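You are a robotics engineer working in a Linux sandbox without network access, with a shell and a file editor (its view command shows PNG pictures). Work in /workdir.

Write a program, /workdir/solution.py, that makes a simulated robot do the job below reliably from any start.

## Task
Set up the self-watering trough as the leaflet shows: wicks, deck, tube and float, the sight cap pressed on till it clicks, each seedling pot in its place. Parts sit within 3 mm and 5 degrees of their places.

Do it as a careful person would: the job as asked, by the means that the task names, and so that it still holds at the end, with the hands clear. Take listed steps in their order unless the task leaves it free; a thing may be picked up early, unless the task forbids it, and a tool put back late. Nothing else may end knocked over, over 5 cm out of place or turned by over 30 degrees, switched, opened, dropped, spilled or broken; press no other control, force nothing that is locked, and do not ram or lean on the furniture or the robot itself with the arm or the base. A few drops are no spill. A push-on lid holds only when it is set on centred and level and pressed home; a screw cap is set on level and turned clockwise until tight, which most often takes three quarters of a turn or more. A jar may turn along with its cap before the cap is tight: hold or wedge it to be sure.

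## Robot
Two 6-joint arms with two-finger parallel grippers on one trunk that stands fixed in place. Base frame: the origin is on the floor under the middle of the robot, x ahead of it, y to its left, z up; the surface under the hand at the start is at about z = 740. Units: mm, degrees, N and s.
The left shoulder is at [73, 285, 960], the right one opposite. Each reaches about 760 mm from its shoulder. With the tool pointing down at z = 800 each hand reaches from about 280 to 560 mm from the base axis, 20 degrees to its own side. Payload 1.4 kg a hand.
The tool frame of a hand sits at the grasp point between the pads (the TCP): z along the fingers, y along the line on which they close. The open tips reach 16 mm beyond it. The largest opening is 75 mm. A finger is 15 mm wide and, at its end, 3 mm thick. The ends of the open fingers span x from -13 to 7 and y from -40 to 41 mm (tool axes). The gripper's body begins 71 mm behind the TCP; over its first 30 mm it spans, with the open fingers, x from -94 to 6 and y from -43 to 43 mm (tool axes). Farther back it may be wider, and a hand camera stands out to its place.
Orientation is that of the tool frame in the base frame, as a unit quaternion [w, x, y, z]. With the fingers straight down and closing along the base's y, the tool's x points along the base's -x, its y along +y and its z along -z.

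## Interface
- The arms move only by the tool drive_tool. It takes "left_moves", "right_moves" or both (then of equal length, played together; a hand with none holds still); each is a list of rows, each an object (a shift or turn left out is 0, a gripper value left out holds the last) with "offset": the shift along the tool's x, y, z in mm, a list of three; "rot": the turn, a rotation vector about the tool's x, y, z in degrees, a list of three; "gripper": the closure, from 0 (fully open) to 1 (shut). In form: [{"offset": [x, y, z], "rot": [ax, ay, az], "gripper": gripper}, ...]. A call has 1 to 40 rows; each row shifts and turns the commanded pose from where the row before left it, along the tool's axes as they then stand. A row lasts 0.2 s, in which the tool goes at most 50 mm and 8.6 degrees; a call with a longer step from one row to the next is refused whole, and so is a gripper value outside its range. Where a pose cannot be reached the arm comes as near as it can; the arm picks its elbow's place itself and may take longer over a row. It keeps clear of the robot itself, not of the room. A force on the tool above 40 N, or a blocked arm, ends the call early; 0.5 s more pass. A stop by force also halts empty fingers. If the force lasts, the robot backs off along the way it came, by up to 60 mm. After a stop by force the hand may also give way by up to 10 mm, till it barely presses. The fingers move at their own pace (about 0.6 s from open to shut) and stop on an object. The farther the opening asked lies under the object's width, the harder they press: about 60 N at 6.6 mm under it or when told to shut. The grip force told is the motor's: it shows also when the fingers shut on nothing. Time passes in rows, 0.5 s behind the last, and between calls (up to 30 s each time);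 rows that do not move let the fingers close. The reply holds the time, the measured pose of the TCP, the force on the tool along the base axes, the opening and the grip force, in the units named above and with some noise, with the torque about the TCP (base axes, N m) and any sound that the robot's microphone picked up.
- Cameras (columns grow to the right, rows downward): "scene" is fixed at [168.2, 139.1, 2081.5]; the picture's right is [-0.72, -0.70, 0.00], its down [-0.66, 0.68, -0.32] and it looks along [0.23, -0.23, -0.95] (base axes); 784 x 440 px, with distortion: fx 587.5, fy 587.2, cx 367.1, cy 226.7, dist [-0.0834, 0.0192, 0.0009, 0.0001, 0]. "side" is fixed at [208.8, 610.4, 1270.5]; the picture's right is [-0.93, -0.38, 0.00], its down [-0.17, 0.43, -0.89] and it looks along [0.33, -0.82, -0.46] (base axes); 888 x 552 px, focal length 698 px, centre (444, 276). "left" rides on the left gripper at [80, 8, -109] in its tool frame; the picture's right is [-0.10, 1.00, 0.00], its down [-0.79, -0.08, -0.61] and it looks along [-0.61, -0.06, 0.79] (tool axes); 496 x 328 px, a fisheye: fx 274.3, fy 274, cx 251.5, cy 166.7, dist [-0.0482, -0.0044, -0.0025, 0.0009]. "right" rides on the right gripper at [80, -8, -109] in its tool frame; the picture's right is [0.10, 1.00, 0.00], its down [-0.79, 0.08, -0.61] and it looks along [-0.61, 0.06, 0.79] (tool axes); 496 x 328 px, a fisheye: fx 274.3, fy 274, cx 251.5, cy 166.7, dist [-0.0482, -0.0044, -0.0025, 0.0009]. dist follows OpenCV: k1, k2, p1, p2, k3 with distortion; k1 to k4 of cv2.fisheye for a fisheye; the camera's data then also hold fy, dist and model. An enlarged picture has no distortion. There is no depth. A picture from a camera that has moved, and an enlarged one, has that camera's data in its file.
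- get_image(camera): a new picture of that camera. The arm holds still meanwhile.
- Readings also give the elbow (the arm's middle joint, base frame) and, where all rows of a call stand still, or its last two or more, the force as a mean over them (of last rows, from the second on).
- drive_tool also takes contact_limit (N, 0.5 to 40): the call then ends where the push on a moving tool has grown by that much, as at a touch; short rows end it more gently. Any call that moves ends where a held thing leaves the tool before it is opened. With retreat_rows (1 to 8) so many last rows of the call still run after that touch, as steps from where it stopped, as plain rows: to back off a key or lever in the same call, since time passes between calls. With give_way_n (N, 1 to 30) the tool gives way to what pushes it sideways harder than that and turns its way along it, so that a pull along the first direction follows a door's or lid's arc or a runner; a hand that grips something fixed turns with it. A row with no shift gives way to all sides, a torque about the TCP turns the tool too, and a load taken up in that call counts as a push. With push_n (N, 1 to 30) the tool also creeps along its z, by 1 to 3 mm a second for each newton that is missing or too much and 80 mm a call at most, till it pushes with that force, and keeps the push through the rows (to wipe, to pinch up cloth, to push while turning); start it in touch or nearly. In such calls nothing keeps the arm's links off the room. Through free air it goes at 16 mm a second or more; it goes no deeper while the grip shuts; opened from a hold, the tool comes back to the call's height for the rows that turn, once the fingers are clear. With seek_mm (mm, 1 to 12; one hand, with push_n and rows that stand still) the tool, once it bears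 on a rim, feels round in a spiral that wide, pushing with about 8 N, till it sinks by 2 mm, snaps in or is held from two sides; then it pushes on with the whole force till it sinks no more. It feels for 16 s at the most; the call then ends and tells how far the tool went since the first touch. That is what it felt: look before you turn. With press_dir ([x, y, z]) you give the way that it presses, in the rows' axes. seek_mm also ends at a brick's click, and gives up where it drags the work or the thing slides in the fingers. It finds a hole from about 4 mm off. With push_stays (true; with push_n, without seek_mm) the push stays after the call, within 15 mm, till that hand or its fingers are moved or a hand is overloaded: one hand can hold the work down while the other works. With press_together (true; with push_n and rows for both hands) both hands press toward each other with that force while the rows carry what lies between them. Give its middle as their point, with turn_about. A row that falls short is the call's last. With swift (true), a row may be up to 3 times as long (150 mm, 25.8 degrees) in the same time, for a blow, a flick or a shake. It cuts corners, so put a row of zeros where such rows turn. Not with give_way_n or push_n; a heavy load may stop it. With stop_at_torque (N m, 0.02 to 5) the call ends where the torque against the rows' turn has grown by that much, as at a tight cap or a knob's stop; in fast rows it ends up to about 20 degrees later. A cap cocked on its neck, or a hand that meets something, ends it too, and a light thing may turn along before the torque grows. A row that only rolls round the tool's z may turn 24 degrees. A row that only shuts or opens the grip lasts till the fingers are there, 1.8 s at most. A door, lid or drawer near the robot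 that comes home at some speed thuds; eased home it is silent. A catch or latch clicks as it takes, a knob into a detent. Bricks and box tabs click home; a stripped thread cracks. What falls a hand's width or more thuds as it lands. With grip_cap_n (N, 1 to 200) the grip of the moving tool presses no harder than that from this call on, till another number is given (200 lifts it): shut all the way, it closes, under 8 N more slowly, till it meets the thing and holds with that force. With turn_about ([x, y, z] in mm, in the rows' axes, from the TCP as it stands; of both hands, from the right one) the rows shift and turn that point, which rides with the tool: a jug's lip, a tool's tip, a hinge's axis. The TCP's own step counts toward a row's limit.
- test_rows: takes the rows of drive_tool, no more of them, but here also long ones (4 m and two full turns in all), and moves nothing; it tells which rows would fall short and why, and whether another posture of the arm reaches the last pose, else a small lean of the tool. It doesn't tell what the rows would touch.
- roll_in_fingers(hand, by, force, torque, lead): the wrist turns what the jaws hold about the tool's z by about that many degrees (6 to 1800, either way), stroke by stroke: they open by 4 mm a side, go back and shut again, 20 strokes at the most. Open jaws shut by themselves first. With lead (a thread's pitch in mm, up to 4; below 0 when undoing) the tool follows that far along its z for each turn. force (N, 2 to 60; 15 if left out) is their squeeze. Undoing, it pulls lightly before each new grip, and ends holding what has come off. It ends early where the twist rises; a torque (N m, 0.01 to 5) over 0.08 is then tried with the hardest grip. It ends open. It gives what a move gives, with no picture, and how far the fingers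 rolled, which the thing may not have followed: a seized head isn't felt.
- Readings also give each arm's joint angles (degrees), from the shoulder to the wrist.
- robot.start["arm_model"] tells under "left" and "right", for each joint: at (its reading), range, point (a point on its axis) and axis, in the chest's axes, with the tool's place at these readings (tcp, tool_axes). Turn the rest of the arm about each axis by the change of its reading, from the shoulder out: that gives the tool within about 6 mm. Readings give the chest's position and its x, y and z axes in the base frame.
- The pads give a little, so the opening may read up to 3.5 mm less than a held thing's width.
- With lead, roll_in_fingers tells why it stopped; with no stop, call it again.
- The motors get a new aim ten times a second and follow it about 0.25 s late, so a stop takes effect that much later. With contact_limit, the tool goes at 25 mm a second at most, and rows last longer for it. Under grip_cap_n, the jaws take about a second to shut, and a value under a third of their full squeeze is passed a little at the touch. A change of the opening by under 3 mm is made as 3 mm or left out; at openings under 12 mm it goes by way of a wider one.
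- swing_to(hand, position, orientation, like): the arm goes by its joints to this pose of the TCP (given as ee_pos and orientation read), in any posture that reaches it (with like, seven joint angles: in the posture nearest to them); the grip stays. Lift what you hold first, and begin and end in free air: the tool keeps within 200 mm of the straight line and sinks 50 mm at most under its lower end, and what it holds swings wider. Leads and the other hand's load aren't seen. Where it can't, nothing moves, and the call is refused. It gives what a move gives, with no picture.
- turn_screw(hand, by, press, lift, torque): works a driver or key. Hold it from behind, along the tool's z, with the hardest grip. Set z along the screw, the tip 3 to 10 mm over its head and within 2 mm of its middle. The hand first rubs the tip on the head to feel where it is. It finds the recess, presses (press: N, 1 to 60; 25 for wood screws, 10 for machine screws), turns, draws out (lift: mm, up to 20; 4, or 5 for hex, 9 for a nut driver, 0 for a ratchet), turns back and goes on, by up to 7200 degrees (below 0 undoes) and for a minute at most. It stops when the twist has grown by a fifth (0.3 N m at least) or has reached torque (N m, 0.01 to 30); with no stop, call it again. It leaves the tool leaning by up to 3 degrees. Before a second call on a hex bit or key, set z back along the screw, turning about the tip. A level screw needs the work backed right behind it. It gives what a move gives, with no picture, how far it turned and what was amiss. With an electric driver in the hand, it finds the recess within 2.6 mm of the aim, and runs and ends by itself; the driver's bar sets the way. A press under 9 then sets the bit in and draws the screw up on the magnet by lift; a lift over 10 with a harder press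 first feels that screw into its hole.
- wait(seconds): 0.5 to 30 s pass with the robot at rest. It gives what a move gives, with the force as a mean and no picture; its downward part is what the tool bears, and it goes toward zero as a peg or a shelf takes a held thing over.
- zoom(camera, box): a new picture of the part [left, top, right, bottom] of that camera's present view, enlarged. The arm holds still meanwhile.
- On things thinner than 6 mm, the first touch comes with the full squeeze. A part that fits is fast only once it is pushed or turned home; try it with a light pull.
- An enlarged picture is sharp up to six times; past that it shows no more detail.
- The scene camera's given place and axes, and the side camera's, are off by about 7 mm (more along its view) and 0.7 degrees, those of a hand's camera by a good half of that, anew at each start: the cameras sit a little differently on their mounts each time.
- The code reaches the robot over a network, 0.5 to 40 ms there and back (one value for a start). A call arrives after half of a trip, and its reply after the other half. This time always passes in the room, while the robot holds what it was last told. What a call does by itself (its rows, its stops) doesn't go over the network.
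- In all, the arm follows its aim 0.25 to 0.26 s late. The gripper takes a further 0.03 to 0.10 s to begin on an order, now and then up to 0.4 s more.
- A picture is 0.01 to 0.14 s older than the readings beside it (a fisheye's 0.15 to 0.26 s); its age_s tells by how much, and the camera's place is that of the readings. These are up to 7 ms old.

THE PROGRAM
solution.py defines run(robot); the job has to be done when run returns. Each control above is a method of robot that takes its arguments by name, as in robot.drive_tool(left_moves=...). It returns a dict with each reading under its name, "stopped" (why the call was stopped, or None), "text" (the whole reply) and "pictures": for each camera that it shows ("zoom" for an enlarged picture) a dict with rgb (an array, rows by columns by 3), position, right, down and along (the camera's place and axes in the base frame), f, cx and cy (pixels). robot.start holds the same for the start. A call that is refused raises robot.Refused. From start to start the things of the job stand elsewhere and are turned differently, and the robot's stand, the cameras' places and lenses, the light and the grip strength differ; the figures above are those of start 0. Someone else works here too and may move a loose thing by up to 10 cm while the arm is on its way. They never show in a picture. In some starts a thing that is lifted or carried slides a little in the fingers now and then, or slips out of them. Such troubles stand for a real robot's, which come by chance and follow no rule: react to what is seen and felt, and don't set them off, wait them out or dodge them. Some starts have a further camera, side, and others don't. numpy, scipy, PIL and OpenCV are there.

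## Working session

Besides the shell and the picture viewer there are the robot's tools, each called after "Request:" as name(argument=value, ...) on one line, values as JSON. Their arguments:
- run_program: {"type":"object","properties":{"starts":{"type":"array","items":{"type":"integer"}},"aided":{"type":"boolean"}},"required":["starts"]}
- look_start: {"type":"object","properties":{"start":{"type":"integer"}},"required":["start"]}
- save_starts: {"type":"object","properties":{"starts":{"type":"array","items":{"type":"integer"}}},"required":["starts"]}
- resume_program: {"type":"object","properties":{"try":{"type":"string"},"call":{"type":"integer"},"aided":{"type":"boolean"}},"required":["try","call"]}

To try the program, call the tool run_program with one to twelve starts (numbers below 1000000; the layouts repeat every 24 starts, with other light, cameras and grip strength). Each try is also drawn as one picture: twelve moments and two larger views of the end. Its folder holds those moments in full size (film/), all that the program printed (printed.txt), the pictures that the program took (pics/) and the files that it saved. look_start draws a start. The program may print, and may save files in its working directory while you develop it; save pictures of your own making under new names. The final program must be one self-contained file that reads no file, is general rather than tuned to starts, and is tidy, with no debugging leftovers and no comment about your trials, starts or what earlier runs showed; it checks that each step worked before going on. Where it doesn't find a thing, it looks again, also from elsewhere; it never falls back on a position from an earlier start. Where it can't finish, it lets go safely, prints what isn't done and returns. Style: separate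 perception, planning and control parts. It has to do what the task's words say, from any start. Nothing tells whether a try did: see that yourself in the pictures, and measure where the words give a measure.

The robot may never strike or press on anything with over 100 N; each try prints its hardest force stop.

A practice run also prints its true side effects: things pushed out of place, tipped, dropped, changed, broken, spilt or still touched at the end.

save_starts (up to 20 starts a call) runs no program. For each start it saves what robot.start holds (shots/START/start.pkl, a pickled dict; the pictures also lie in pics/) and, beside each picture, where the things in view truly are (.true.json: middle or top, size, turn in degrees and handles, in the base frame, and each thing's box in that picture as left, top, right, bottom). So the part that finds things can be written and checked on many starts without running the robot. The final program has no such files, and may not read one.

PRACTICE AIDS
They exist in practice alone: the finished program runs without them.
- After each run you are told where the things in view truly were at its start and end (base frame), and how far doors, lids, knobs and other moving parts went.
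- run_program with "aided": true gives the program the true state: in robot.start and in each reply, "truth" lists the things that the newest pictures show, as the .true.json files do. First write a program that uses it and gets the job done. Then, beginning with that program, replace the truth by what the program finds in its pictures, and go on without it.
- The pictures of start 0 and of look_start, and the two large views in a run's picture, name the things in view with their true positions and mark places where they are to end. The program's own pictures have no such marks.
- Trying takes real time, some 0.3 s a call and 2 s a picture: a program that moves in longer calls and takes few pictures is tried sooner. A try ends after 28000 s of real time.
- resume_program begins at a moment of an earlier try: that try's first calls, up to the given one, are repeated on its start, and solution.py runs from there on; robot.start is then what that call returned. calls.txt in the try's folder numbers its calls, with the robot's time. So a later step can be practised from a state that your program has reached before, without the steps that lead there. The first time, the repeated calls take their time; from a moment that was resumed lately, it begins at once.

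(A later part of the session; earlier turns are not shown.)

```bash
cd /workdir; cat src/i_handle.py; cat dev/x_hook.py
```

```text
# ======================================================================================
# Control: taking, carrying and placing parts
# ======================================================================================

class Trouble(Exception):
    """A step didn't go as planned; the bench has to be looked over again."""


class Handler:
    """Carries out hops, checking each stage by sight and touch."""

    def __init__(self, bench, eyes, planner, hands):
        self.bench, self.eyes, self.planner, self.hands = bench, eyes, planner, hands
        self.cap_clicked = False

    # ---- travelling

    def balls(self, hand):
        """Balls that outline the hand and its load."""
        balls = hand_balls(hand.gap)
        if hand.held:
            part = hand.held.kind.balls()
            balls = np.vstack([balls, np.c_[apply(hand.held.local, part[:, :3]), part[:, 3]]])
        return balls

    def swing(self, hand, q, gap=None):
        """Travels to the joint angles through free air."""
        room = self.planner.room()
        for _ in range(3):
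            way = find_way(room, hand.arm, hand.joints, q, self.balls(hand))
            arrived = hand.follow(way[1:], 25 if hand.held else 35, gap)
            self.check_grip(hand)
            if arrived:
                return
            hand.go(shifted(hand.pose, 15 * UP))
        raise Trouble("the arm doesn't get through")

    def travel(self, hand, pose, gap=None):
        """Brings a hand to a pose, once the other one is out of the way."""
        for other in self.hands:
            if other is not hand:
                self.park(other)
        self.swing(hand, hand.arm.solve(pose)[0], gap)
        hand.settle(pose, 4, 1)

    def park(self, hand):
        if np.abs(hand.joints - hand.parked).max() > 8:
            self.swing(hand, hand.parked)

    def check_grip(self, hand):
        if hand.held and hand.gap < hand.held_gap - 4:
            thing, hand.held = hand.held, None
            thing.lose()
            raise Trouble(f"the {thing.kind.name} slipped out of the fingers")

    # ---- looking

    def look_over(self, hand, thing):
        """Measures a loose thing and its neighbours, the plainest first; tells what `Eyes.measure` tells of it."""
        bench, eyes = self.bench, self.eyes
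        near = [t for t in bench.neighbours(thing.middle, 110) if t is not thing]
        for t in near + [thing]:
            t.doubt(t.shake() / 8)
        view, seen = eyes.picture(hand, [thing], 80), {}
        for t in sorted(near + [thing], key=lambda t: -eyes.in_sight(hand, view, bench.stand_in(t))):
            if t is thing and bench.either_way(thing) and not thing.sighted:
                eyes.check_ends(hand, view, thing)
            seen[t] = eyes.measure(hand, view, bench.stand_in(t))
        if seen[thing]:
            thing.sighted = hand.registered = True
        missing = [t for t in near if seen[t] is False and not t.rechecked and t.in_full_view(hand.camera, view)]
        for t in near:
            t.rechecked = t in missing or (t.rechecked and not seen[t])
        if missing:
            raise Trouble(f"the {missing[0].kind.name} may have been moved")
        return seen[thing]

    def look_from(self, hand, pose, thing):
        """Looks a thing over from a pose; a hand that hasn't seen anything yet also measures its fingers there."""
        self.travel(hand, pose, FULL_GAP)
        if not hand.registered:
            self.eyes.find_fingers(hand)
        return self.look_over(hand, thing)

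    def sight(self, hands, thing):
        """Makes sure from a safe height that a loose thing is where it is thought to be.

        Each hand first looks at the trough, which shows where its camera truly is.
        """
        trough = self.bench.trough
        for hand, pose in self.planner.viewpoints(hands, thing.corners, 260, thing)[:2]:
            if not hand.registered and thing is not trough:
                for _, over_trough in self.planner.viewpoints([hand], trough.corners, 260, trough)[:1]:
                    self.look_from(hand, over_trough, trough)
            if self.look_from(hand, pose, thing):
                return
        thing.refute(0 if thing.sighted else 1)
        raise Trouble(f"the {thing.kind.name} isn't where it was")

    def search(self, thing, seats=()):
        """Looks with the hands' cameras for a thing that the scene camera doesn't show."""
        guesses = [shifted(seat.pose, up * UP) for seat in seats for up in (0, 10)]
        within = 110 if thing.kind.round else 160
        for n, point in enumerate(self.planner.search_places(thing)):
            views = self.planner.viewpoints(self.hands, ring_points(60, 15, n=8) + point, 2.6 * within)
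            for hand, pose in views[:2 if n < 3 else 1]:
                self.travel(hand, pose, FULL_GAP)
                if self.eyes.search(hand, thing, point, within, guesses):
                    return
        raise Trouble(f"the {thing.kind.name} is nowhere to be seen")

    def measure_held(self, hand):
        """Measures how the part sits in the fingers; tells what `Eyes.measure` tells."""
        thing = hand.held
        thing.doubt(thing.shake() / 100)
        return self.eyes.measure(hand, self.eyes.picture(hand, [thing], 8), thing)

    # ---- taking

    def hover(self, thing, hop):
        """Brings the open hand over the thing; tells whether it sees it from there."""
        gap, rise = opening(hop.grasp, hop.source), max(thing.top - hop.take[2, 3] + 30, 45)
        pose = hover_pose(self.planner.room(), hop.hand.arm, hop.take, rise, hand_balls(gap))
        self.travel(hop.hand, pose, min(gap + 20, FULL_GAP))
        return self.look_over(hop.hand, thing)

    def approach(self, thing, hop):
        """Looks at the thing with the hand that is to take it."""
        if not (hop.hand.registered and self.hover(thing, hop)):
            self.sight([hop.hand], thing)

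    def take(self, thing, hop):
        """Comes down round the thing, correcting by sight on the way, grips it and lifts it."""
        hand, kind, gap = hop.hand, thing.kind, opening(hop.grasp, hop.source)
        grasp, rise = inv(thing.pose) @ hop.take, max(thing.top - hop.take[2, 3] + 20, 20)
        away = twist_between(hand.pose, hop.take)
        if np.linalg.norm(away[3:]) > 12 * DEG or np.linalg.norm(away[:3]) > 1.5 * rise + 60:
            self.hover(thing, hop)
        above = shifted(thing.pose @ grasp, rise * UP)
        hand.go(shifted(above, max(hand.pose[2, 3] - above[2, 3], 0) * UP), above, gap=gap)
        for height in (rise, 0):
            seen = self.eyes.measure(hand, self.eyes.picture(hand, [thing], 8), thing)
            if seen is False and height:
                thing.refute(0.4)
                raise Trouble(f"the {kind.name} isn't where it was")
            if seen is None:
                self.look_over(hand, thing)
            hand.settle(shifted(thing.pose @ grasp, height * UP), 1.2)
            hand.settle(thing.pose @ grasp, 1.2)
        hand.close(kind.squeeze)
        if not -4 < hand.gap - hop.grasp.width < (8 if thing.lying else 3):
            hand.open(gap)
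            hand.go(above)
            thing.refute(0.4)
            raise Trouble(f"the fingers didn't close well on the {kind.name}")
        thing.grip(hand.tool, hop.grasp)
        hand.held, hand.held_gap = thing, hand.gap
        hand.go(shifted(hand.pose, hop.source.rise * UP))
        self.check_grip(hand)

    # ---- setting down

    def holding_at(self, hand, pose):
        """The tool's pose that brings the held part to a pose; a round part keeps its present spin."""
        thing = hand.held
        if thing.kind.round:
            pose = frame(turn_onto(thing.pose[:3, 2], pose[:3, 2]) @ thing.pose[:3, :3], pose[:3, 3])
        return pose @ inv(thing.local)

    def carry(self, hand, sites):
        """Takes the held part to a place above the best of the sites, and tells which; None if none will do.

        A part that has slid in the fingers on the way gets a new plan.
        """
        thing = hand.held
        for _ in range(3):
            placing, grip = self.planner.placing(thing, hand, sites), thing.local
            if not placing:
                return None
            site, pose = placing
            self.travel(hand, shifted(pose, site.rise * UP))
            if self.measure_held(hand) is False and site.seat:
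                raise Trouble(f"the {thing.kind.name} isn't seen in the fingers")
            if np.linalg.norm((grip - thing.local)[:3, 3]) < 4 and angle_between(grip[:3, 2], thing.local[:3, 2]) < 4:
                break
        return site

    def release(self, hand, site):
        """Opens the fingers and draws them up."""
        thing, hand.held = hand.held, None
        hand.open(min(hand.gap + 2 * site.play + 1, FULL_GAP))
        hand.go(shifted(hand.pose, max(thing.top - hand.pose[2, 3] + 25, 25) * UP), step=8)

    def set_down(self, hand, site):
        """Lowers the held part onto the table and lets it go."""
        thing = hand.held
        hand.settle(self.holding_at(hand, shifted(site.pose, 5 * UP)), 0.8)
        hand.settle(self.holding_at(hand, shifted(site.pose, -0.5 * UP)), 0.8, 2)
        self.check_grip(hand)
        if thing.pose[2, 3] > site.pose[2, 3] + 9:
            raise Trouble(f"something is under the {thing.kind.name}")
        thing.rest(shifted(site.pose, (thing.pose - site.pose)[:3, 3] * (1, 1, 0)), 3, 4)
        self.release(hand, site)

    def put_aside(self, hand):
        """Sets the held part down at any free place."""
        site = self.carry(hand, self.planner.stops(self.planner.room(), hand.held)) or self.carry(
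            hand, self.planner.stops(self.planner.room(), hand.held, lying=True))
        if not site:
            raise Trouble(f"there is no place for the {hand.held.kind.name}")
        self.set_down(hand, site)

    def let_go(self, hand):
        """Lowers the held part right where it is till it touches something, and opens the fingers."""
        thing = hand.held
        hand.go(shifted(hand.pose, (TABLE - thing.corners[:, 2].min()) * UP), step=4, touching=True, contact_limit=8)
        thing.lose()
        self.release(hand, Site(thing.pose))

    # ---- inserting

    def hold_over(self, hand, seat, height):
        """The tool's pose that holds the part `height` over its seat."""
        pose = self.holding_at(hand, shifted(seat.pose, height * UP))
        if hand.arm.solve(pose)[1] < -1.5:
            raise Trouble(f"the arm can't bring the {hand.held.kind.name} to its place as it is held")
        return pose

    def look_in(self, hand, seat):
        """Measures the held part and what it is to enter in one picture."""
        self.check_grip(hand)
        view = hand.camera.look_at(seat.outline(hand.held), 8)
        for thing in dict.fromkeys((self.bench.landmark, seat.guide, hand.held)):
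            self.eyes.measure(hand, view, thing)

    def align(self, hand, seat, height):
        """Holds the part `height` over its seat, looking and correcting until it is about centred there."""
        for _ in range(4):
            hand.settle(self.hold_over(hand, seat, height), 1.0, 3, hand.held.local[:3, 3])
            self.look_in(hand, seat)
            if seat.offset(hand.held) < 2 and seat.lean(hand.held) < 1.5:
                return

    def lower(self, hand, seat, height, width=0.0):
        """Centres the part and lowers it gently to a height over its seat; tells whether it got there.

        With a `width` it bears on what it meets, and feels round in a spiral that wide.
        """
        goal = self.hold_over(hand, seat, height)
        spiral = [shifted(goal, direction(30 * i) * width * np.sqrt(i / 32)) for i in range(1, 33)] + [goal]
        hand.go(shifted(goal, (hand.pose - goal)[2, 3] * UP), goal, *spiral * bool(width), step=3, touching=True)
        self.check_grip(hand)
        miss = (hand.pose - goal)[:3, 3]
        return miss[2] < 3 and np.hypot(*miss[:2]) < 6

    def enter(self, hand, seat, height):
        """Leads the part's foot through an opening; where it meets the rim, it feels for the way in."""
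        for width in (2.0, 3.0, 4.0):
            self.align(hand, seat, height + 3)
            if self.lower(hand, seat, height - 6):
                return
            self.look_in(hand, seat)
            if self.lower(hand, seat, height - 7, width):
                return
            self.look_in(hand, seat)
            hand.go(self.hold_over(hand, seat, height + 3))
        raise Trouble(f"the {hand.held.kind.name} doesn't go in")

    def leaning(self, hand, seat, way, clear, out, height, lean):
        """The tool's pose that leans the held part one `way`, with its foot `out` mm off its seat toward `clear`."""
        foot = seat.pose[:3, 3] + out * clear + height * UP
        return self.holding_at(hand, frame(rot(np.cross(UP, way) * lean * DEG), foot))

    def hook(self, hand, seat, gate):
        """Works a part through a snug opening: its low side catches the rim, and it is righted against that."""
        thing, ahead = hand.held, heading(hand.pose[:3, 2] - hand.pose[:3, 0])
        ways = [direction(ahead + turn) for turn in (0, 180, 90, -90)]
        poses = np.array([self.leaning(hand, seat, way, way, 0, gate, 15) for way in ways])
        way = ways[np.argmin(hold_costs(self.planner.room(), hand.arm, poses, hand.gap, 5) + (0, 1, 3, 3))]
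        clear = way if thing.kind is CAP else -way      # the cap goes round its rim, the tube inside
        at, foot = functools.partial(self.leaning, hand, seat, way, clear), thing.local[:3, 3]
        for out, over in ((3, 1), (4.5, 0), (2, 0.5), (6, -1)):
            for _ in range(2):
                hand.settle(at(out, gate + 6, 15), 0.8, 3, foot)
                self.look_in(hand, seat)
            hand.go(at(out, gate + over, 15), step=3, touching=True)
            hand.bear([(at(0, gate + over, 15), 0 * UP), (at(1 - out, gate + over - 0.5, 15), -0.7 * clear)], foot)
            hand.bear([(at(-2, gate - 1, 10), -0.7 * clear - UP), (at(-2, gate - 3, 5), -0.7 * clear - 2 * UP),
                       (at(-1, gate - 6, 0), -0.3 * clear - 3 * UP)], foot)
            self.look_in(hand, seat)
            if seat.height(thing) < gate - 3 and seat.offset(thing) < 7 and seat.lean(thing) < 6:
                return
            hand.go(shifted(hand.pose, (gate + 7 - seat.height(thing)) * UP))
        raise Trouble(f"the {thing.kind.name} doesn't go in")

    def press(self, hand, seat):
        """Presses the cap down, harder each time, till it clicks."""
        for force in (14, 20, 26, 32):
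            pose = self.hold_over(hand, seat, seat.height(hand.held))
            hand.bear([(pose, -f * UP) for f in (3, force, force, 0)], hand.held.local[:3, 3])
            self.look_in(hand, seat)
            self.cap_clicked = hand.clicked
            if self.cap_clicked:
                return
        if seat.height(hand.held) > 2:
            raise Trouble("the sight cap doesn't go home")

    def insert(self, hand, site):
        """Leads the held part through its seat's openings, one after the other, and lets it go there."""
        thing, seat, landmark = hand.held, site.seat, self.bench.landmark
        self.bench.trough.doubt(self.bench.trough.shake() / 8)
        if self.eyes.measure(hand, self.eyes.picture(hand, [landmark], 10), landmark) is False:
            raise Trouble("the trough isn't where it was")
        hand.clicked = False
        for gate in seat.gates:
            if gate > site.drop:
                (self.hook if gate == seat.snug else self.enter)(hand, seat, gate)
        if thing.kind is CAP:
            self.press(hand, seat)
        elif seat.height(thing) > site.drop + 2:
            self.lower(hand, seat, site.drop)
        thing.seat(seat)
        self.release(hand, site)
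        self.inspect([hand], thing)

    def sits(self, hand, view, thing):
        """Whether the picture shows the part in its place."""
        for guide in dict.fromkeys((self.bench.landmark, thing.place.guide)):
            self.eyes.measure(hand, view, guide)
        return self.eyes.measure(hand, view, thing) and thing.place.holds(thing)

    def inspect(self, hands, thing):
        """Looks, if need be from several sides, at whether a part that was let go sits in its place."""
        for hand, pose in self.planner.viewpoints(hands, thing.corners, 180 + thing.kind.radius, thing):
            self.travel(hand, pose)
            if self.sits(hand, self.eyes.picture(hand, [thing], 60 if thing.kind.round else 15), thing):
                return
            thing.seat(thing.place)
        if not (thing.kind is CAP and self.cap_clicked):
            thing.lose()
            raise Trouble(f"the {thing.kind.name} doesn't sit right")

    def review(self, things):
        """Checks in one picture that the things still sit in their places, and looks closer where that isn't clear."""
        for hand, pose in self.planner.viewpoints(self.hands, np.vstack([t.corners for t in things]), 260, *things)[:1]:
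            self.travel(hand, pose)
            view = self.eyes.picture(hand, [self.bench.trough, *things], 10)
            things = [t for t in things if not self.sits(hand, view, t)]
        for thing in things:
            thing.seat(thing.place)
            self.inspect(self.hands, thing)
def trial(H,hand,seat,gate,variant,out,over):
    thing, ahead = hand.held, heading(hand.pose[:3, 2] - hand.pose[:3, 0])
    way=direction(ahead+(0 if thing.kind is CAP else 180)); clear = way if thing.kind is CAP else -way; side=np.cross(UP,way)
    at, foot = functools.partial(H.leaning, hand, seat, way, clear), thing.local[:3, 3]
    for _ in range(2):
        hand.settle(at(out, gate + 6, 15), 0.8, 3, foot)
        H.look_in(hand, seat)
    hand.go(at(out, gate + over, 15), step=3, touching=True)
    catch=[(at(0, gate + over, 15), 0 * UP), (at(1 - out, gate + over - 0.5, 15), -0.7 * clear)]
    right=[(at(-2, gate - 1, 10), -0.7 * clear - UP), (at(-2, gate - 3, 5), -0.7 * clear - 2 * UP), (at(-1, gate - 6, 0), -0.3 * clear - 3 * UP)]
    if variant=='wig':
        catch+=[(shifted(at(-1,gate-1.5,15),s*side),-0.7*clear-UP) for s in (2.5,-2.5,0)]
    if variant=='wig2':
        catch=[(shifted(at(o,gate+z,15),s*side),-f*UP) for o,z,s,f in ((out,-1,0,0.5),(out-1,-1,2.5,1),(out-2,-1.5,-2.5,1),(0,-2,2,1),(-1,-2,-1.5,1))]+[(at(-2,gate-2,15),-0.7*clear-UP)]
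        right=[(at(-2, gate - 3, 10), -0.7 * clear - UP), (at(-2, gate - 4, 5), -0.7 * clear - 2 * UP), right[2]]
    hand.bear(catch, foot); hand.bear(right, foot)
    H.look_in(hand, seat)
    ok=seat.height(thing) < gate - 3 and seat.offset(thing) < 7 and seat.lean(thing) < 6
    r=(thing.pose-seat.pose)[:3,3]
    P(f'## {variant} {out} {over} {ok} along {r@clear:.1f} side {r@side:.1f} up {r[2]-gate:.1f} Fz {hand.force[2]}')
    hand.go(shifted(hand.pose, (gate + 12 - seat.height(thing)) * UP),step=5)
def resumed(job):
    H=job.handler; hand=[h for h in job.hands if h.held][0]; seat=job.hop.target.seat
    site=H.carry(hand,seat.sites()); lm=job.bench.landmark
    for out,over in PLAN:
        for v in VARIANTS:
            H.eyes.measure(hand, H.eyes.picture(hand, [lm], 10), lm)
            trial(H,hand,seat,seat.snug,v,out,over)
VARIANTS=('old','wig','wig2'); PLAN=((3,1),(4.5,0),(2,0.5),(3,1),(4.5,0),(6,-1),(3,1))
```

```bash
cd /workdir; cat src/j_job.py
```

```text
# ======================================================================================
# The job
# ======================================================================================

def leaflet_steps(b):
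    """The steps in the leaflet's order, each as (parts, their seats)."""
    wick_seats = [Seat(b.trough, x, FLOOR, [10], 62, 2.5, ((0, 0), (4, 1), (7, 3))) for x in WICK_SEATS]
    steps = [(b.wicks, wick_seats),
             ([b.deck], [Seat(b.trough, 0, LEDGE, [12], 24, 5, ((0, 0),))]),
             ([b.tube], [Seat(b.deck, TUBE_SEAT, FLOOR - LEDGE, [45.6, 10], 62, 4, ((0, 0), (4, 1)), snug=45.6)]),
             ([b.float], [Seat(b.tube, 0, 0, [70], 80, 4, ((4, 0), (10, 0.5)))]),
             ([b.cap], [Seat(b.tube, 0, 70 - CAP_DEPTH, [26, CAP_DEPTH], 36, 4, ((0, 0),), snug=CAP_DEPTH)])]
    for colour in ("yellow", "pink", "blue"):
        drops = ((1, 0), (5, 0.7), (10, 1.5), (17, 3))
        steps.append(([b.pots[colour]], [Seat(b.deck, POT_SEATS[colour], -26, [30], 40, 2.5, drops)]))
    return steps


class Job:
    """Works through the steps, and starts afresh from what it sees whenever something has gone wrong."""

    PATIENCE = 32          # for one part: each pick or place takes 1 of it, each trouble 4

    def __init__(self, robot):
        self.bench = Bench()
        self.hands = [Hand(robot, side, self.bench.belief) for side in ("left", "right")]
        self.eyes = Eyes(robot, self.bench, self.hands)
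        self.planner = Planner(self.bench, self.hands)
        self.handler = Handler(self.bench, self.eyes, self.planner, self.hands)
        self.steps, self.failures = leaflet_steps(self.bench), (Trouble, robot.Refused, np.linalg.LinAlgError)
        self.hop, self.deliveries = None, 0
        self.surveyed = self.reviewed = False

    def prepare(self):
        """Measures how the hands' cameras sit, and clears the scene camera's view."""
        for hand in self.hands:
            for gap in (FULL_GAP, 40):
                hand.open(gap)
                self.eyes.find_fingers(hand)
            hand.follow([hand.parked])

    def survey(self):
        for hand in self.hands:
            self.handler.park(hand)
        self.eyes.survey()
        self.surveyed = True

    def find_trough(self):
        trough = self.bench.trough
        if trough.state == "lost":
            self.handler.search(trough)
            self.survey()
        self.handler.sight([min(self.hands, key=lambda hand: np.linalg.norm(hand.arm.base - trough.middle))], trough)
        self.eyes.map_clutter()

    def fetch(self, things, seats):
        """Picks up one of the things, or what is in its way."""
        if all(thing.state == "lost" for thing in things):
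            self.handler.search(things[0], seats)
        things, seen = [thing for thing in things if thing.state == "loose"], set()
        while True:
            plan = self.planner.next_hop(things, [site for seat in seats for site in seat.sites()])
            if not plan:
                unsure = [t for t in things + self.bench.neighbours(seats[0].pose[:3, 3], 150) if not t.sighted]
                if not unsure:
                    things[0].refute(0.5)
                    raise Trouble(f"there is no way to bring the {things[0].kind.name} to its place")
                self.handler.sight(self.hands, unsure[0])
                continue
            thing, self.hop = plan
            if (thing, self.hop.hand) in seen:
                self.deliveries = 0
                return self.handler.take(thing, self.hop)
            self.handler.approach(thing, self.hop)
            seen.add((thing, self.hop.hand))

    def deliver(self, hand):
        """Brings the held part to where its hop ends; if that keeps failing, it is set down to be taken anew."""
        self.deliveries += 1
        target = self.hop.target
        hopeful = self.bench.trough.sighted and self.deliveries <= (2 if target.seat else 1)
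        site = hopeful and self.handler.carry(hand, target.seat.sites() if target.seat else [target])
        if not site:
            self.handler.put_aside(hand)
        elif site.seat:
            self.handler.insert(hand, site)
        else:
            self.handler.set_down(hand, site)

    def open_steps(self):
        """The parts and the free seats of the steps that aren't done."""
        steps = [([t for t in things if t.state != "seated"],
                  [seat for seat in seats if not any(t.state == "seated" and t.place is seat for t in things)])
                 for things, seats in self.steps]
        return [(things, seats) for things, seats in steps if seats]

    def advance(self):
        """Does what is to be done next."""
        if not self.surveyed:
            self.survey()
        holders, steps = [hand for hand in self.hands if hand.held], self.open_steps()
        if holders:
            self.deliver(holders[0])
        elif self.bench.trough.state == "lost" or not self.bench.trough.sighted:
            self.find_trough()
        elif steps:
            self.fetch(*steps[0])
        else:
            self.handler.review([*self.bench.pots.values(), self.bench.cap])
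            self.reviewed = True

    def attempt(self, action, *arguments):
        """Tells whether the action went without trouble; after trouble the table has to be surveyed again."""
        try:
            action(*arguments)
        except self.failures as trouble:
            print("Trouble:", trouble)
            self.surveyed = False
            return False
        return True

    def work(self):
        """Goes on till all is done and checked, or till one part has used up the patience."""
        patience, fewest = self.PATIENCE, np.inf
        while patience > 0 and not self.reviewed:
            patience -= 1 if self.attempt(self.advance) else 4
            left = sum(len(seats) for _, seats in self.open_steps())
            if left < fewest:
                patience, fewest = self.PATIENCE, left

    def finish(self):
        """Lets go of what is still held, draws the hands back and tells how the job stands."""
        for hand in self.hands:
            for way in (self.handler.put_aside, self.handler.let_go):
                if hand.held:
                    self.attempt(way, hand)
            self.attempt(self.handler.park, hand)
        left = [thing.kind.name for things, _ in self.open_steps() for thing in things]
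        if self.bench.cap.state == "seated" and not self.handler.cap_clicked:
            left.append("the sight cap is on, but didn't click")
        print("Not done: " + ", ".join(left) if left else "The trough is set up.")


def run(robot):
    job = Job(robot)
    job.prepare()
    try:
        job.work()
    finally:
        job.finish()
```

```bash
cd /workdir; ls runs/052_start317162 | head -40; cat dev/log.py | head -80; grep "##" runs/053*/out.txt
```

```text
calls.txt
ck10
ck106
ck124
ck139
ck150
ck162
ck174
ck18
ck185
ck234
ck246
ck263
ck275
ck284
ck29
ck298
ck331
ck342
ck354
ck364
ck377
ck392
ck405
ck42
ck53
ck65
ck84
ck92
drive.pkl
film
film.png
meas.pkl
out.txt
pics
printed.txt
solution.py
zooms.txt
import pickle as _pk, time as _time, traceback as _tb, io as _io, zlib as _zl, base64 as _b64
np.set_printoptions(precision=2,suppress=True,linewidth=200)
_F=open('out.txt','w'); _S=dict(n=0,calls=0,truth=[],job=None,t0=_time.time())
Hand.force=property(lambda s:np.array(s.reply[s.side+"_force"]))
def P(*a): print(*a,file=_F,flush=True)
def _dg(d): return d/np.r_[1,1,1,DEG,DEG,DEG]
_fit=fit_shape
def fit_shape(view,shape,T,cov,screens=(),blur=12):
    f=_fit(view,shape,T,cov,screens,blur); l=_S.get('last')
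    if not l or not l[-1] or (f and f.count>=14 and f.score>l[-1].score+0.04): _S['last']=(view,shape,T,cov,screens,f)
    return f
_measure=Eyes.measure
def _m(self,hand,view,thing):
    _S['last']=None; before=thing.pose; T0,c0=self.belief.expect(hand.camera,thing); r=_measure(self,hand,view,thing)
    if _S['last']:
        _,shape,T,cov,screens,f=_S['last']; _S['n']+=1; n=_S['n']
        d=(hand.camera.pose[:3,:3]@(f.pose[:3,3]-T0[:3,3])) if f else None
        P(f"  m{n} c{view.call} {thing.kind.name}/{thing.state} {r}",f"n{f.count} found {f.found:.2f} score {f.score:.2f} sur {f.surprise(T0,c0):.0f} d {d} lean {angle_between(f.pose[:3,2],T0[:3,2]):.1f} at {thing.pose[:3,3].round()}" if f else '')
        _pk.dump(dict(call=view.call,f=view.f,centre=view.centre,kind=thing.kind.name,T=T,cov=cov,fit=f and f.pose,gap=hand.gap,cam=hand.camera.pose,tool=hand.pose,
            screens=[(next((t.kind.name for t in self.bench.things if t.kind.shape is s),'hand'),p,g) for s,p,g in screens]),_M); _M.flush()
    else: P(f"  m- c{view.call} {thing.kind.name}/{thing.state} None")
    return r
_M=open('meas.pkl','wb')
Eyes.measure=_m
_zoom=Camera.zoom
def _z(self,*a):
    v=_zoom(self,*a); v.call=_S['calls']; open('zooms.txt','a').write(f'{v.call}\n'); return v
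Camera.zoom=_z
def _trace(cls,name,fmt=lambda *a,**k:'',after=None):
    if not hasattr(cls,name): return
    f=getattr(cls,name)
    def g(self,*a,**k):
        if fmt: P(f"{name} [c{_S['calls']} {_time.time()-_S['t0']:.0f}s]",fmt(self,*a,**k))
        r=f(self,*a,**k)
        if after: P(f"   {name} c{_S['calls']} ->",r,after(self,*a,**k))
        return r
    setattr(cls,name,g)
def _tl(T): return f"az {heading(-T[:3,0]):.0f} tilt {-np.arctan2(T[2,0],-T[2,2])/DEG:.0f} at {T[:3,3].round()}"
def _rel(seat,thing):
    T=inv(seat.pose)@thing.pose; return f"rel {seat.pose[:3,:3]@T[:3,3]} off {seat.offset(thing):.2f} lean {seat.lean(thing):.1f}"
_trace(Handler,'approach',lambda s,t,h:f"{t.kind.name} {h.hand.side} {_tl(h.take)} -> {_tl(h.leave)} {'seat' if h.target.seat else 'stop'}")
_trace(Handler,'take',lambda s,t,h:f"{t.kind.name} {h.hand.side} {_tl(h.take)} w {h.grasp.width} play {h.source.play}",lambda s,t,h:f"gap {h.hand.gap} slip {_dg(twist_between(inv(h.grasp.pose),t.local))}")
_trace(Handler,'insert',lambda s,h,si:f"{_tl(h.pose)} drop {si.drop:.0f} gap {h.gap}")
_trace(Handler,'set_down',lambda s,h,si:f"{_tl(h.pose)} gap {h.gap}")
_trace(Handler,'look_in',None,lambda s,h,se:_rel(se,h.held))
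_trace(Handler,'lower',None,lambda s,h,se,z,w=0:f"to {z} w{w} {_rel(se,h.held)} F {h.force}")
_trace(Hand,'bear',None,lambda s,st,p:f"load {st[-1][1]} miss {apply(s.pose,p)-apply(st[-1][0],p)} turn {_dg(twist_between(st[-1][0],s.pose))[3:]} F {s.force}")
_trace(Handler,'sits',None,lambda s,h,v,t:f"{t.kind.name} {_rel(t.place,t)}")
_trace(Eyes,'find_fingers',None,lambda s,h:h.side)
_trace(Handler,'sight',lambda s,h,t:t.kind.name)
_trace(Eyes,'search',None,lambda s,h,t,p,*a:f'{t.kind.name} round {p} at {t.middle} axis {t.pose[:3,2]}')
_trace(Handler,'release',lambda s,h,si:f"F {h.force}")
_trace(Eyes,'survey',after=lambda s:[t.kind.name for t in s.bench.things if t.state=='lost'])
_settle=Hand.settle
def _st(self,pose,*a,**k):
    c=_S['calls']; r=_settle(self,pose,*a,**k); d=twist_between(self.pose,pose)
    P(f"    settle {_S['calls']-c} left {self.pose[:3,:3]@d[:3]} {np.linalg.norm(d[3:])/DEG:.1f} F {self.force}")
    return r
Hand.settle=_st
_D=open('drive.pkl','wb')
_drive=Hand.drive
def _dr(self,path,*a,**k):
    q0=self.model.solve(self.tool.told)[0]; r=_drive(self,path,*a,**k)
    _pk.dump(dict(call=_S['calls'],side=self.side,q0=q0,goal=path[-1],n=len(path),told=self.tool.told,aim=self.aim,lead=self.lead.state.copy(),force=self.force,torque=self.reply[self.side+'_torque'],k=k),_D); _D.flush()
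    if not r and not self.reply['stopped']: P('   SHORT',_S['calls'],self.reply['text'][-300:])
    return r
Hand.drive=_dr
class _Rob:
    def __init__(s,r): s.r=r; s.start=r.start; s.Refused=r.Refused
    def __getattr__(s,n):
        def call(**k):
            _S['calls']+=1; r=getattr(s.r,n)(**k)
            if r.get('stopped'): P('   STOP',_S['calls'],r['stopped'])
            odd=[l for l in r['text'].split('\n') if not l.startswith(('time:','left_','right_','chest ','left joints','right joints','stops so far')) and l.strip()]
            if odd and n!='zoom': P('   TEXT',_S['calls'],odd)
            if r.get('truth'): _S['truth']=r['truth']
            return r
        return call
_KINDS={k.name:k for k in (TROUGH,LEAFLET,BLOCK,WICK,DECK,TUBE,FLOAT,CAP,*POTS.values())}
_CLS={c.__name__:c for c in list(globals().values()) if isinstance(c,type)}
## old 3 1 False along -3.1 side 0.5 up 0.4 Fz 3.5
## wig 3 1 False along -6.8 side 1.8 up -0.1 Fz 3.2
## wig2 3 1 True along -1.5 side 0.1 up -8.8 Fz -0.1
## old 4.5 0 False along -6.2 side -1.3 up -0.3 Fz 3.4
## wig 4.5 0 True along -1.4 side 0.1 up -10.2 Fz 0.5
## wig2 4.5 0 True along -1.6 side 0.0 up -12.5 Fz 0.4
## old 2 0.5 True along -1.5 side 0.1 up -12.5 Fz -0.1
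## wig 2 0.5 True along -1.7 side 0.0 up -11.8 Fz -0.5
## wig2 2 0.5 True along -1.7 side 0.0 up -12.5 Fz -0.7
## old 3 1 False along -2.4 side -0.1 up 0.0 Fz 3.5
## wig 3 1 True along -1.8 side 0.0 up -13.4 Fz 0.2
## wig2 3 1 True along -1.8 side 0.0 up -14.3 Fz 0.5
## old 4.5 0 False along -2.0 side 0.2 up 0.0 Fz 3.4
## wig 4.5 0 True along -1.8 side 0.1 up -13.7 Fz -0.7
## wig2 4.5 0 True along -2.0 side 0.1 up -15.6 Fz -0.2
## old 6 -1 False along -5.5 side 1.8 up -0.1 Fz 4.1
## wig 6 -1 True along -1.9 side 0.1 up -12.5 Fz 0.4
## wig2 6 -1 True along -1.8 side 0.2 up -10.3 Fz -0.2
## old 3 1 False along -3.8 side 0.3 up 0.0 Fz 3.6
## wig 3 1 True along -2.2 side 0.0 up -14.1 Fz 0.5
## wig2 3 1 True along -2.1 side 0.1 up -13.2 Fz -0.7
```

```bash
cd /workdir; cat src/h_hand.py
```

```text
# ======================================================================================
# Control: one hand
# ======================================================================================

ROW_UNITS = np.array([1, 1, 1, DEG, DEG, DEG])


class Lead:
    """Learns by how much each joint must be led: by an offset, and by its friction in the way that it turns."""

    FRICTION = np.array([0.1, 0.43, 0.15, 0.15, 0.2, 0.15])
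    SCATTER = np.array([0.09, 0.14, 0.25, 0.22, 0.1, 0.1])

    def __init__(self):
        self.state = np.c_[np.zeros(6), self.FRICTION]
        self.P = np.zeros((6, 2, 2))
        self.doubt(0.4, 0.3)

    def doubt(self, offset, friction=0.0):
        self.P[:, 0, 0] += offset ** 2
        self.P[:, 1, 1] += (friction * self.FRICTION) ** 2

    def angles(self, ways):
        return self.state[:, 0] + ways * self.state[:, 1]

    def learn(self, ways, short, travel):
        """Takes in by how much the joints fell short after turning these ways (from -1 to 1)."""
        short = np.clip(short, -2.5, 2.5)
        self.doubt(0.025 + 0.008 * travel + np.abs(short).max() ** 2 / 6, min(0.02 + 0.005 * travel, 0.2))
        A = np.c_[np.ones(6), ways]
        spread = np.einsum("jab,jb->ja", self.P, A)
        gain = spread / ((spread * A).sum(1) + self.SCATTER ** 2)[:, None]
        self.state += gain * short[:, None]
        self.state[:, 0] = np.clip(self.state[:, 0], -3, 3)
        self.state[:, 1] = np.clip(self.state[:, 1], 0.3 * self.FRICTION, 3 * self.FRICTION)
        self.P -= gain[:, :, None] * spread[:, None]


class Hand:
    """Drives one arm to true poses, keeping track of the pose that its motors aim at."""

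    def __init__(self, robot, side, belief):
        self.robot, self.side = robot, side
        self.model = Arm(robot.start["arm_model"][side], np.array(robot.start["chest position"]))
        self.reply = robot.start
        self.tool = ToolNode(belief, self.model, *self._readings())
        self.camera = Camera(robot, side, belief, self.tool)
        self.aim, self.lead, self.load = self.tool.told, Lead(), np.zeros(3)
        self.held = self.held_gap = None
        self.clicked = False         # a click was heard while it moved
        self.registered = False      # its camera has seen a known thing
        self.parked = np.array([80 * np.sign(self.model.base[1]), -5, 95, 75, 0, 0])

    def _readings(self):
        w, x, y, z = self.reply[self.side + "_orientation"]
        told = frame(Rotation.from_quat([x, y, z, w]).as_matrix(), self.reply[self.side + "_ee_pos"])
        return told, self.model.angles(self.reply[self.side + "_joint angles"])

    @property
    def arm(self):
        """The arm as it truly stands; `model` is the arm as the readings have it."""
        return self.model.adjusted(self.tool.shift, self.tool.error)

    @property
    def pose(self):
        return self.tool.pose

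    @property
    def joints(self):
        return self.tool.q + self.tool.error

    def outline(self):
        """The arm as a line of points."""
        pose, points, _ = self.arm.chain(self.joints)
        return np.vstack([points[:5], pose[:3, 3]])

    @property
    def gap(self):
        return self.reply[self.side + "_finger_gap"]

    def send(self, aims, gap=None, **options):
        """Leads the motors' aim through the poses, in rows that are rounded as the robot rounds them.

        Tells whether the calls ran to their end.
        """
        rows = []
        for aim in aims:
            start, d = self.aim, twist_between(self.aim, aim)
            n = int(max(np.linalg.norm(d[:3]) / 48, np.linalg.norm(d[3:]) / (8 * DEG))) + 1
            for i in range(1, n + 1):
                row = np.round(twist_between(self.aim, blend(start, aim, i / n)) / ROW_UNITS, 1)
                rows.append({"offset": row[:3].tolist(), "rot": row[3:].tolist()})
                self.aim = twisted(self.aim, row * ROW_UNITS)
        if gap is not None:
            rows[0]["gripper"] = float(np.clip(1 - gap / FULL_GAP, 0, 1))
        for i in range(0, len(rows), 40):
            self.reply = self.robot.drive_tool(**{self.side + "_moves": rows[i:i + 40]}, **options)
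            self.tool.moved(*self._readings())
            self.clicked |= bool(re.search(r"heard:.*(snap|click)", self.reply["text"]))
            if self.reply["stopped"]:
                self.aim, self.lead = self.tool.told, Lead()
                return False
        return True

    def drive(self, path, gap=None, touching=False, **options):
        """Follows joint angles, a set a row, as the motors are to read them; tells whether the arm got near the end."""
        q, self.load = np.vstack([self.model.solve(self.tool.told)[0], path]), np.zeros(3)
        rows = np.r_[1:len(q), len(q) - 1]
        ways = np.clip((q[np.minimum(rows + 2, len(q) - 1)] - q[np.maximum(rows - 3, 0)]) / 0.2, -1, 1)
        if not self.send(self.model.pose(q[rows] + self.lead.angles(ways)), gap, **options):
            return False
        if touching:
            return True
        if np.linalg.norm(twist_between(self.model.pose(q[-1]), self.tool.told)[:3]) > 25:
            self.aim, self.lead = self.tool.told, Lead()
            return False
        self.lead.learn(ways[-1], q[-1] - self.model.solve(self.tool.told)[0], np.abs(q[-1] - q[0]).max())
        return True

    def follow(self, joint_path, step=35, gap=None):
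        """Travels along true joint angles at `step` mm a row."""
        q = np.vstack([self.joints, joint_path])
        moves = np.linalg.norm(np.diff(self.model.pose(q)[:, :3, 3], axis=0), axis=1)
        along = np.r_[0, np.cumsum(np.maximum(moves / step, np.abs(np.diff(q, axis=0)).max(1) / 6.5) + 1e-6)]
        at = np.linspace(0, along[-1], int(along[-1]) + 2)[1:]
        return self.drive(np.array([np.interp(at, along, column) for column in q.T]).T - self.tool.error, gap)

    def go(self, *poses, step=12, **options):
        """Moves in straight lines through true poses nearby at `step` mm a row."""
        path = [self.tool.told]
        for start, goal in ((path[-1], self.tool.told_for(pose)) for pose in poses):
            d = twist_between(start, goal)
            n = int(max(np.linalg.norm(d[:3]) / step, np.linalg.norm(d[3:]) / (4 * DEG))) + 1
            path += [blend(start, goal, i / n) for i in range(1, n + 1)]
        return self.drive(self.model.solve(np.array(path[1:]))[0], **options)

    def settle(self, pose, within=1.0, tries=3, point=(0, 0, 0)):
        """Goes to the pose and corrects until a point of the tool is centred; its height counts less."""
        for _ in range(tries):
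            miss = (apply(pose, point) - apply(self.pose, point)) * (1, 1, 0.4)
            askew = np.linalg.norm(twist_between(self.pose, pose)[3:])
            if np.linalg.norm(miss) < within and askew < max(within, 0.8) * DEG:
                break
            if not self.go(pose):
                return False
        return True

    def bear(self, stages, point):
        """Passes through stages (true pose, force), leading the soft joints so that a tool's point exerts the force."""
        path, pose, force = [], self.pose, self.load
        for next_pose, next_force in stages:
            d = twist_between(pose, next_pose)
            shift, turn, push = (np.linalg.norm(v) for v in (d[:3], d[3:], next_force - force))
            n = int(max(shift / 2, turn / (1.5 * DEG), push / 2.1, 2)) + 1
            for s in np.arange(1, n + 1) / n:
                T = blend(pose, next_pose, s)
                f = T[:3, :3].T @ (force + s * (next_force - force))
                q = self.model.solve(self.tool.told_for(T))[0]
                torques = self.model.jacobian(q + self.tool.error).T @ np.r_[f, np.cross(point, f)] / DEG
                path.append(q + torques / Arm.STIFFNESS)
            pose, force = next_pose, next_force
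        self.load = force * self.drive(np.array(path), touching=True)

    def open(self, gap):
        self.send([self.aim], gap)

    def close(self, force):
        self.send([self.aim], 0, grip_cap_n=force)
```

```bash
cd /workdir; sed -i "s/^VARIANTS=.*/VARIANTS=('old','wig2'); PLAN=((3,1),(4.5,0),(2,0.5),(3,1),(4.5,0),(6,-1),(3,1))/" dev/x_hook.py; python3 dev/build.py dev/log.py runs/052_start317162/ck298 dev/x_hook.py; grep -n "take \|insert \|^ck\|checkpoint" runs/052_start317162/out.txt | head -40
```

```text
20:take [c21 77s] wick right az 10 tilt 22 at [ 381. -256.  777.] w 14 play 7.0
27:   take c29 -> None gap 12.9 slip [ 0.21  0.    0.17  0.01 -0.16 -9.96]
31:insert [c31 95s] az 0 tilt 21 at [ 606. -257.  847.] drop 0 gap 12.9
52:take [c44 119s] wick right az 30 tilt 22 at [462. -15. 777.] w 14 play 7.0
59:   take c53 -> None gap 12.9 slip [ -0.42  -0.     0.05  -0.01   0.05 -29.84]
63:insert [c55 137s] az 10 tilt 21 at [ 614. -204.  842.] drop 0 gap 12.9
86:take [c72 172s] wick left az -10 tilt 22 at [519. 192. 771.] w 14 play 7.0
96:   take c84 -> None gap 13.1 slip [-0.82  0.   -0.92  0.01  0.12 10.02]
110:take [c95 211s] wick right az 50 tilt 29 at [365.  47. 777.] w 14 play 7.0
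117:   take c106 -> None gap 12.9 slip [  0.25   0.     0.02   0.01  -0.03 -50.1 ]
121:insert [c109 231s] az 10 tilt 30 at [ 626. -124.  858.] drop 0 gap 12.9
142:take [c127 265s] deck left az -97 tilt 40 at [559. 108. 764.] w 12 play 7.0
149:   take c139 -> None gap 11.2 slip [ 0.   -0.12  1.62 -0.17 -0.   -0.  ]
164:take [c153 309s] deck right az 15 tilt 29 at [489.  99. 765.] w 12 play 7.0
171:   take c162 -> None gap 11.6 slip [-0.   -0.06  3.03 -0.13  0.   -0.  ]
175:insert [c164 326s] az -8 tilt 28 at [ 615. -166.  833.] drop 0 gap 11.6
194:take [c177 346s] tube right az -10 tilt 40 at [ 449. -384.  806.] w 24 play 7.0
201:   take c185 -> None gap 23.0 slip [-0.14 -0.    0.95 -0.   -0.02 10.1 ]
205:insert [c187 363s] az 40 tilt 40 at [631. -71. 875.] drop 4 gap 23.0
262:take [c236 458s] float right az 30 tilt 39 at [ 359. -131.  829.] w 13 play 7.0
269:   take c246 -> None gap 12.1 slip [ 0.49 -0.   -0.91 -0.01 -0.02 40.4 ]
273:insert [c248 482s] az 19 tilt 40 at [629. -69. 915.] drop 10 gap 12.1
301:take [c265 525s] sight cap right az 6 tilt 13 at [ 511. -188.  765.] w 26.5 play 7.0
308:   take c275 -> None gap 26.4 slip [ 0.46  0.   -0.29 -0.   -0.06  0.11]
321:take [c287 569s] sight cap left az 30 tilt -32 at [374.  80. 764.] w 26.5 play 7.0
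328:   take c298 -> None gap 25.8 slip [-0.67  0.   -0.39  0.    0.08  0.22]
332:insert [c300 590s] az -30 tilt 60 at [630. -62. 880.] drop 0 gap 25.8
388:take [c334 684s] yellow pot right az -10 tilt 29 at [ 610. -430.  792.] w 50 play 7.0
395:   take c342 -> None gap 49.0 slip [ 0.82  0.    3.71 -0.04 -0.42 10.04]
399:insert [c344 704s] az 50 tilt 28 at [ 611. -208.  849.] drop 5 gap 49.0
417:take [c356 725s] pink pot right az -0 tilt 29 at [ 455. -302.  791.] w 50 play 7.0
424:   take c364 -> None gap 49.0 slip [ 1.05  0.    0.75 -0.   -0.03  0.21]
428:insert [c366 743s] az 50 tilt 29 at [ 602. -267.  853.] drop 5 gap 49.0
447:take [c380 768s] blue pot right az 30 tilt 35 at [ 499. -101.  791.] w 50 play 7.0
454:   take c392 -> None gap 49.0 slip [ -0.52  -0.     1.43  -0.01   0.04 -29.98]
458:insert [c394 788s] az 50 tilt 35 at [ 622. -127.  853.] drop 10 gap 49.0
```

Request:
resume_program(try="052_start317162", call=298)

```text
start 317162: the program ran to its end; ended at 732 s after 198 calls; force stops 0; side effects: wt dome is still touched; picture: runs/054_start317162/film.png
truly, at the start (base frame, mm): watering trough middle [622.0, -163.0, 771.0], turned 82.0 degrees; clay wick middle [383.0, -256.0, 758.0], turned -21.0 degrees; clay wick middle [524.0, 191.0, 758.0], turned -82.0 degrees; clay wick middle [465.0, -14.0, 758.0], turned -134.0 degrees; pot deck middle [559.0, 102.0, 754.0], turned -7.0 degrees; level tube middle [454.0, -383.0, 775.0], turned 130.0 degrees; level float middle [363.0, -127.0, 789.0], turned -110.0 degrees; pink seedling pot middle [458.0, -299.0, 787.0], turned 131.0 degrees; yellow seedling pot middle [613.0, -428.0, 787.0], turned 59.0 degrees; blue seedling pot middle [503.0, -97.0, 787.0], turned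 -47.0 degrees; sight cap middle [509.0, -186.0, 755.0], turned 5.0 degrees; parts block middle [378.0, -86.0, 748.0], turned -110.0 degrees; address label middle [513.0, 390.0, 815.0], turned -90.0 degrees; label feeder middle [539.0, 390.0, 777.0], turned -90.0 degrees; filter screen middle [488.0, -565.0, 757.0], turned -90.0 degrees; valve wheel middle [398.0, -615.0, 753.0], turned -90.0 degrees
truly, at the end (base frame, mm): watering trough middle [620.0, -162.0, 771.0], turned 83.0 degrees; clay wick middle [608.0, -259.0, 766.0], turned -32.0 degrees; clay wick middle [626.0, -123.0, 766.0], turned -153.0 degrees; clay wick middle [615.0, -202.0, 766.0], turned -154.0 degrees; pot deck middle [621.0, -163.0, 804.0], turned 83.0 degrees; level tube middle [633.0, -65.0, 783.0], turned -172.0 degrees; level float middle [634.0, -65.0, 792.0], turned -91.0 degrees; pink seedling pot middle [458.0, -299.0, 787.0], turned 131.0 degrees; yellow seedling pot middle [613.0, -428.0, 787.0], turned 59.0 degrees; blue seedling pot middle [503.0, -97.0, 787.0], turned -47.0 degrees; sight cap middle [632.0, -63.0, 853.0], turned 161.0 degrees; trough leaflet middle [850.0, -104.0, 873.0], turned -99.0 degrees; parts block middle [378.0, -86.0, 748.0], turned -110.0 degrees; valve wheel middle [398.0, -615.0, 753.0], turned -90.0 degrees; pressure gauge middle [408.0, -700.0, 755.0], turned -65.0 degrees; stock orchid middle [899.0, 266.0, 858.0], turned -80.0 degrees
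truly, parts that move: plant carton back bottom flap turns from 90 (shut) to 0 (open) degrees: 0 at the start, 0 to 0 on the way, 0 at the end; plant carton right bottom flap turns from 90 (shut) to 0 (open) degrees: -0 at the start, -0 to -0 on the way, -0 at the end
```

```bash
cd /workdir; grep "##" runs/054*/out.txt
```

```text
## old 3 1 False along 0.4 side -1.1 up -0.8 Fz 5.0
## wig2 3 1 False along 0.9 side -1.7 up -0.8 Fz 6.1
## old 4.5 0 False along 1.0 side -0.6 up -0.6 Fz 6.9
## wig2 4.5 0 False along 0.6 side -0.4 up -0.5 Fz 5.8
## old 2 0.5 False along 1.7 side -0.9 up -0.6 Fz 5.6
## wig2 2 0.5 False along -1.5 side -1.3 up -0.9 Fz 5.2
## old 3 1 False along 0.5 side -1.4 up -1.2 Fz 4.5
## wig2 3 1 False along -3.8 side -0.9 up -0.7 Fz 6.0
## old 4.5 0 False along -4.7 side -0.9 up -0.6 Fz 6.0
## wig2 4.5 0 False along -4.5 side -0.8 up -0.4 Fz 8.3
## old 6 -1 False along -3.7 side -0.9 up -0.2 Fz 7.4
## wig2 6 -1 False along 1.0 side -1.7 up -0.5 Fz 4.1
## old 3 1 False along 0.5 side -1.4 up -0.5 Fz 5.4
## wig2 3 1 False along -3.2 side -0.8 up 0.0 Fz 5.1
```

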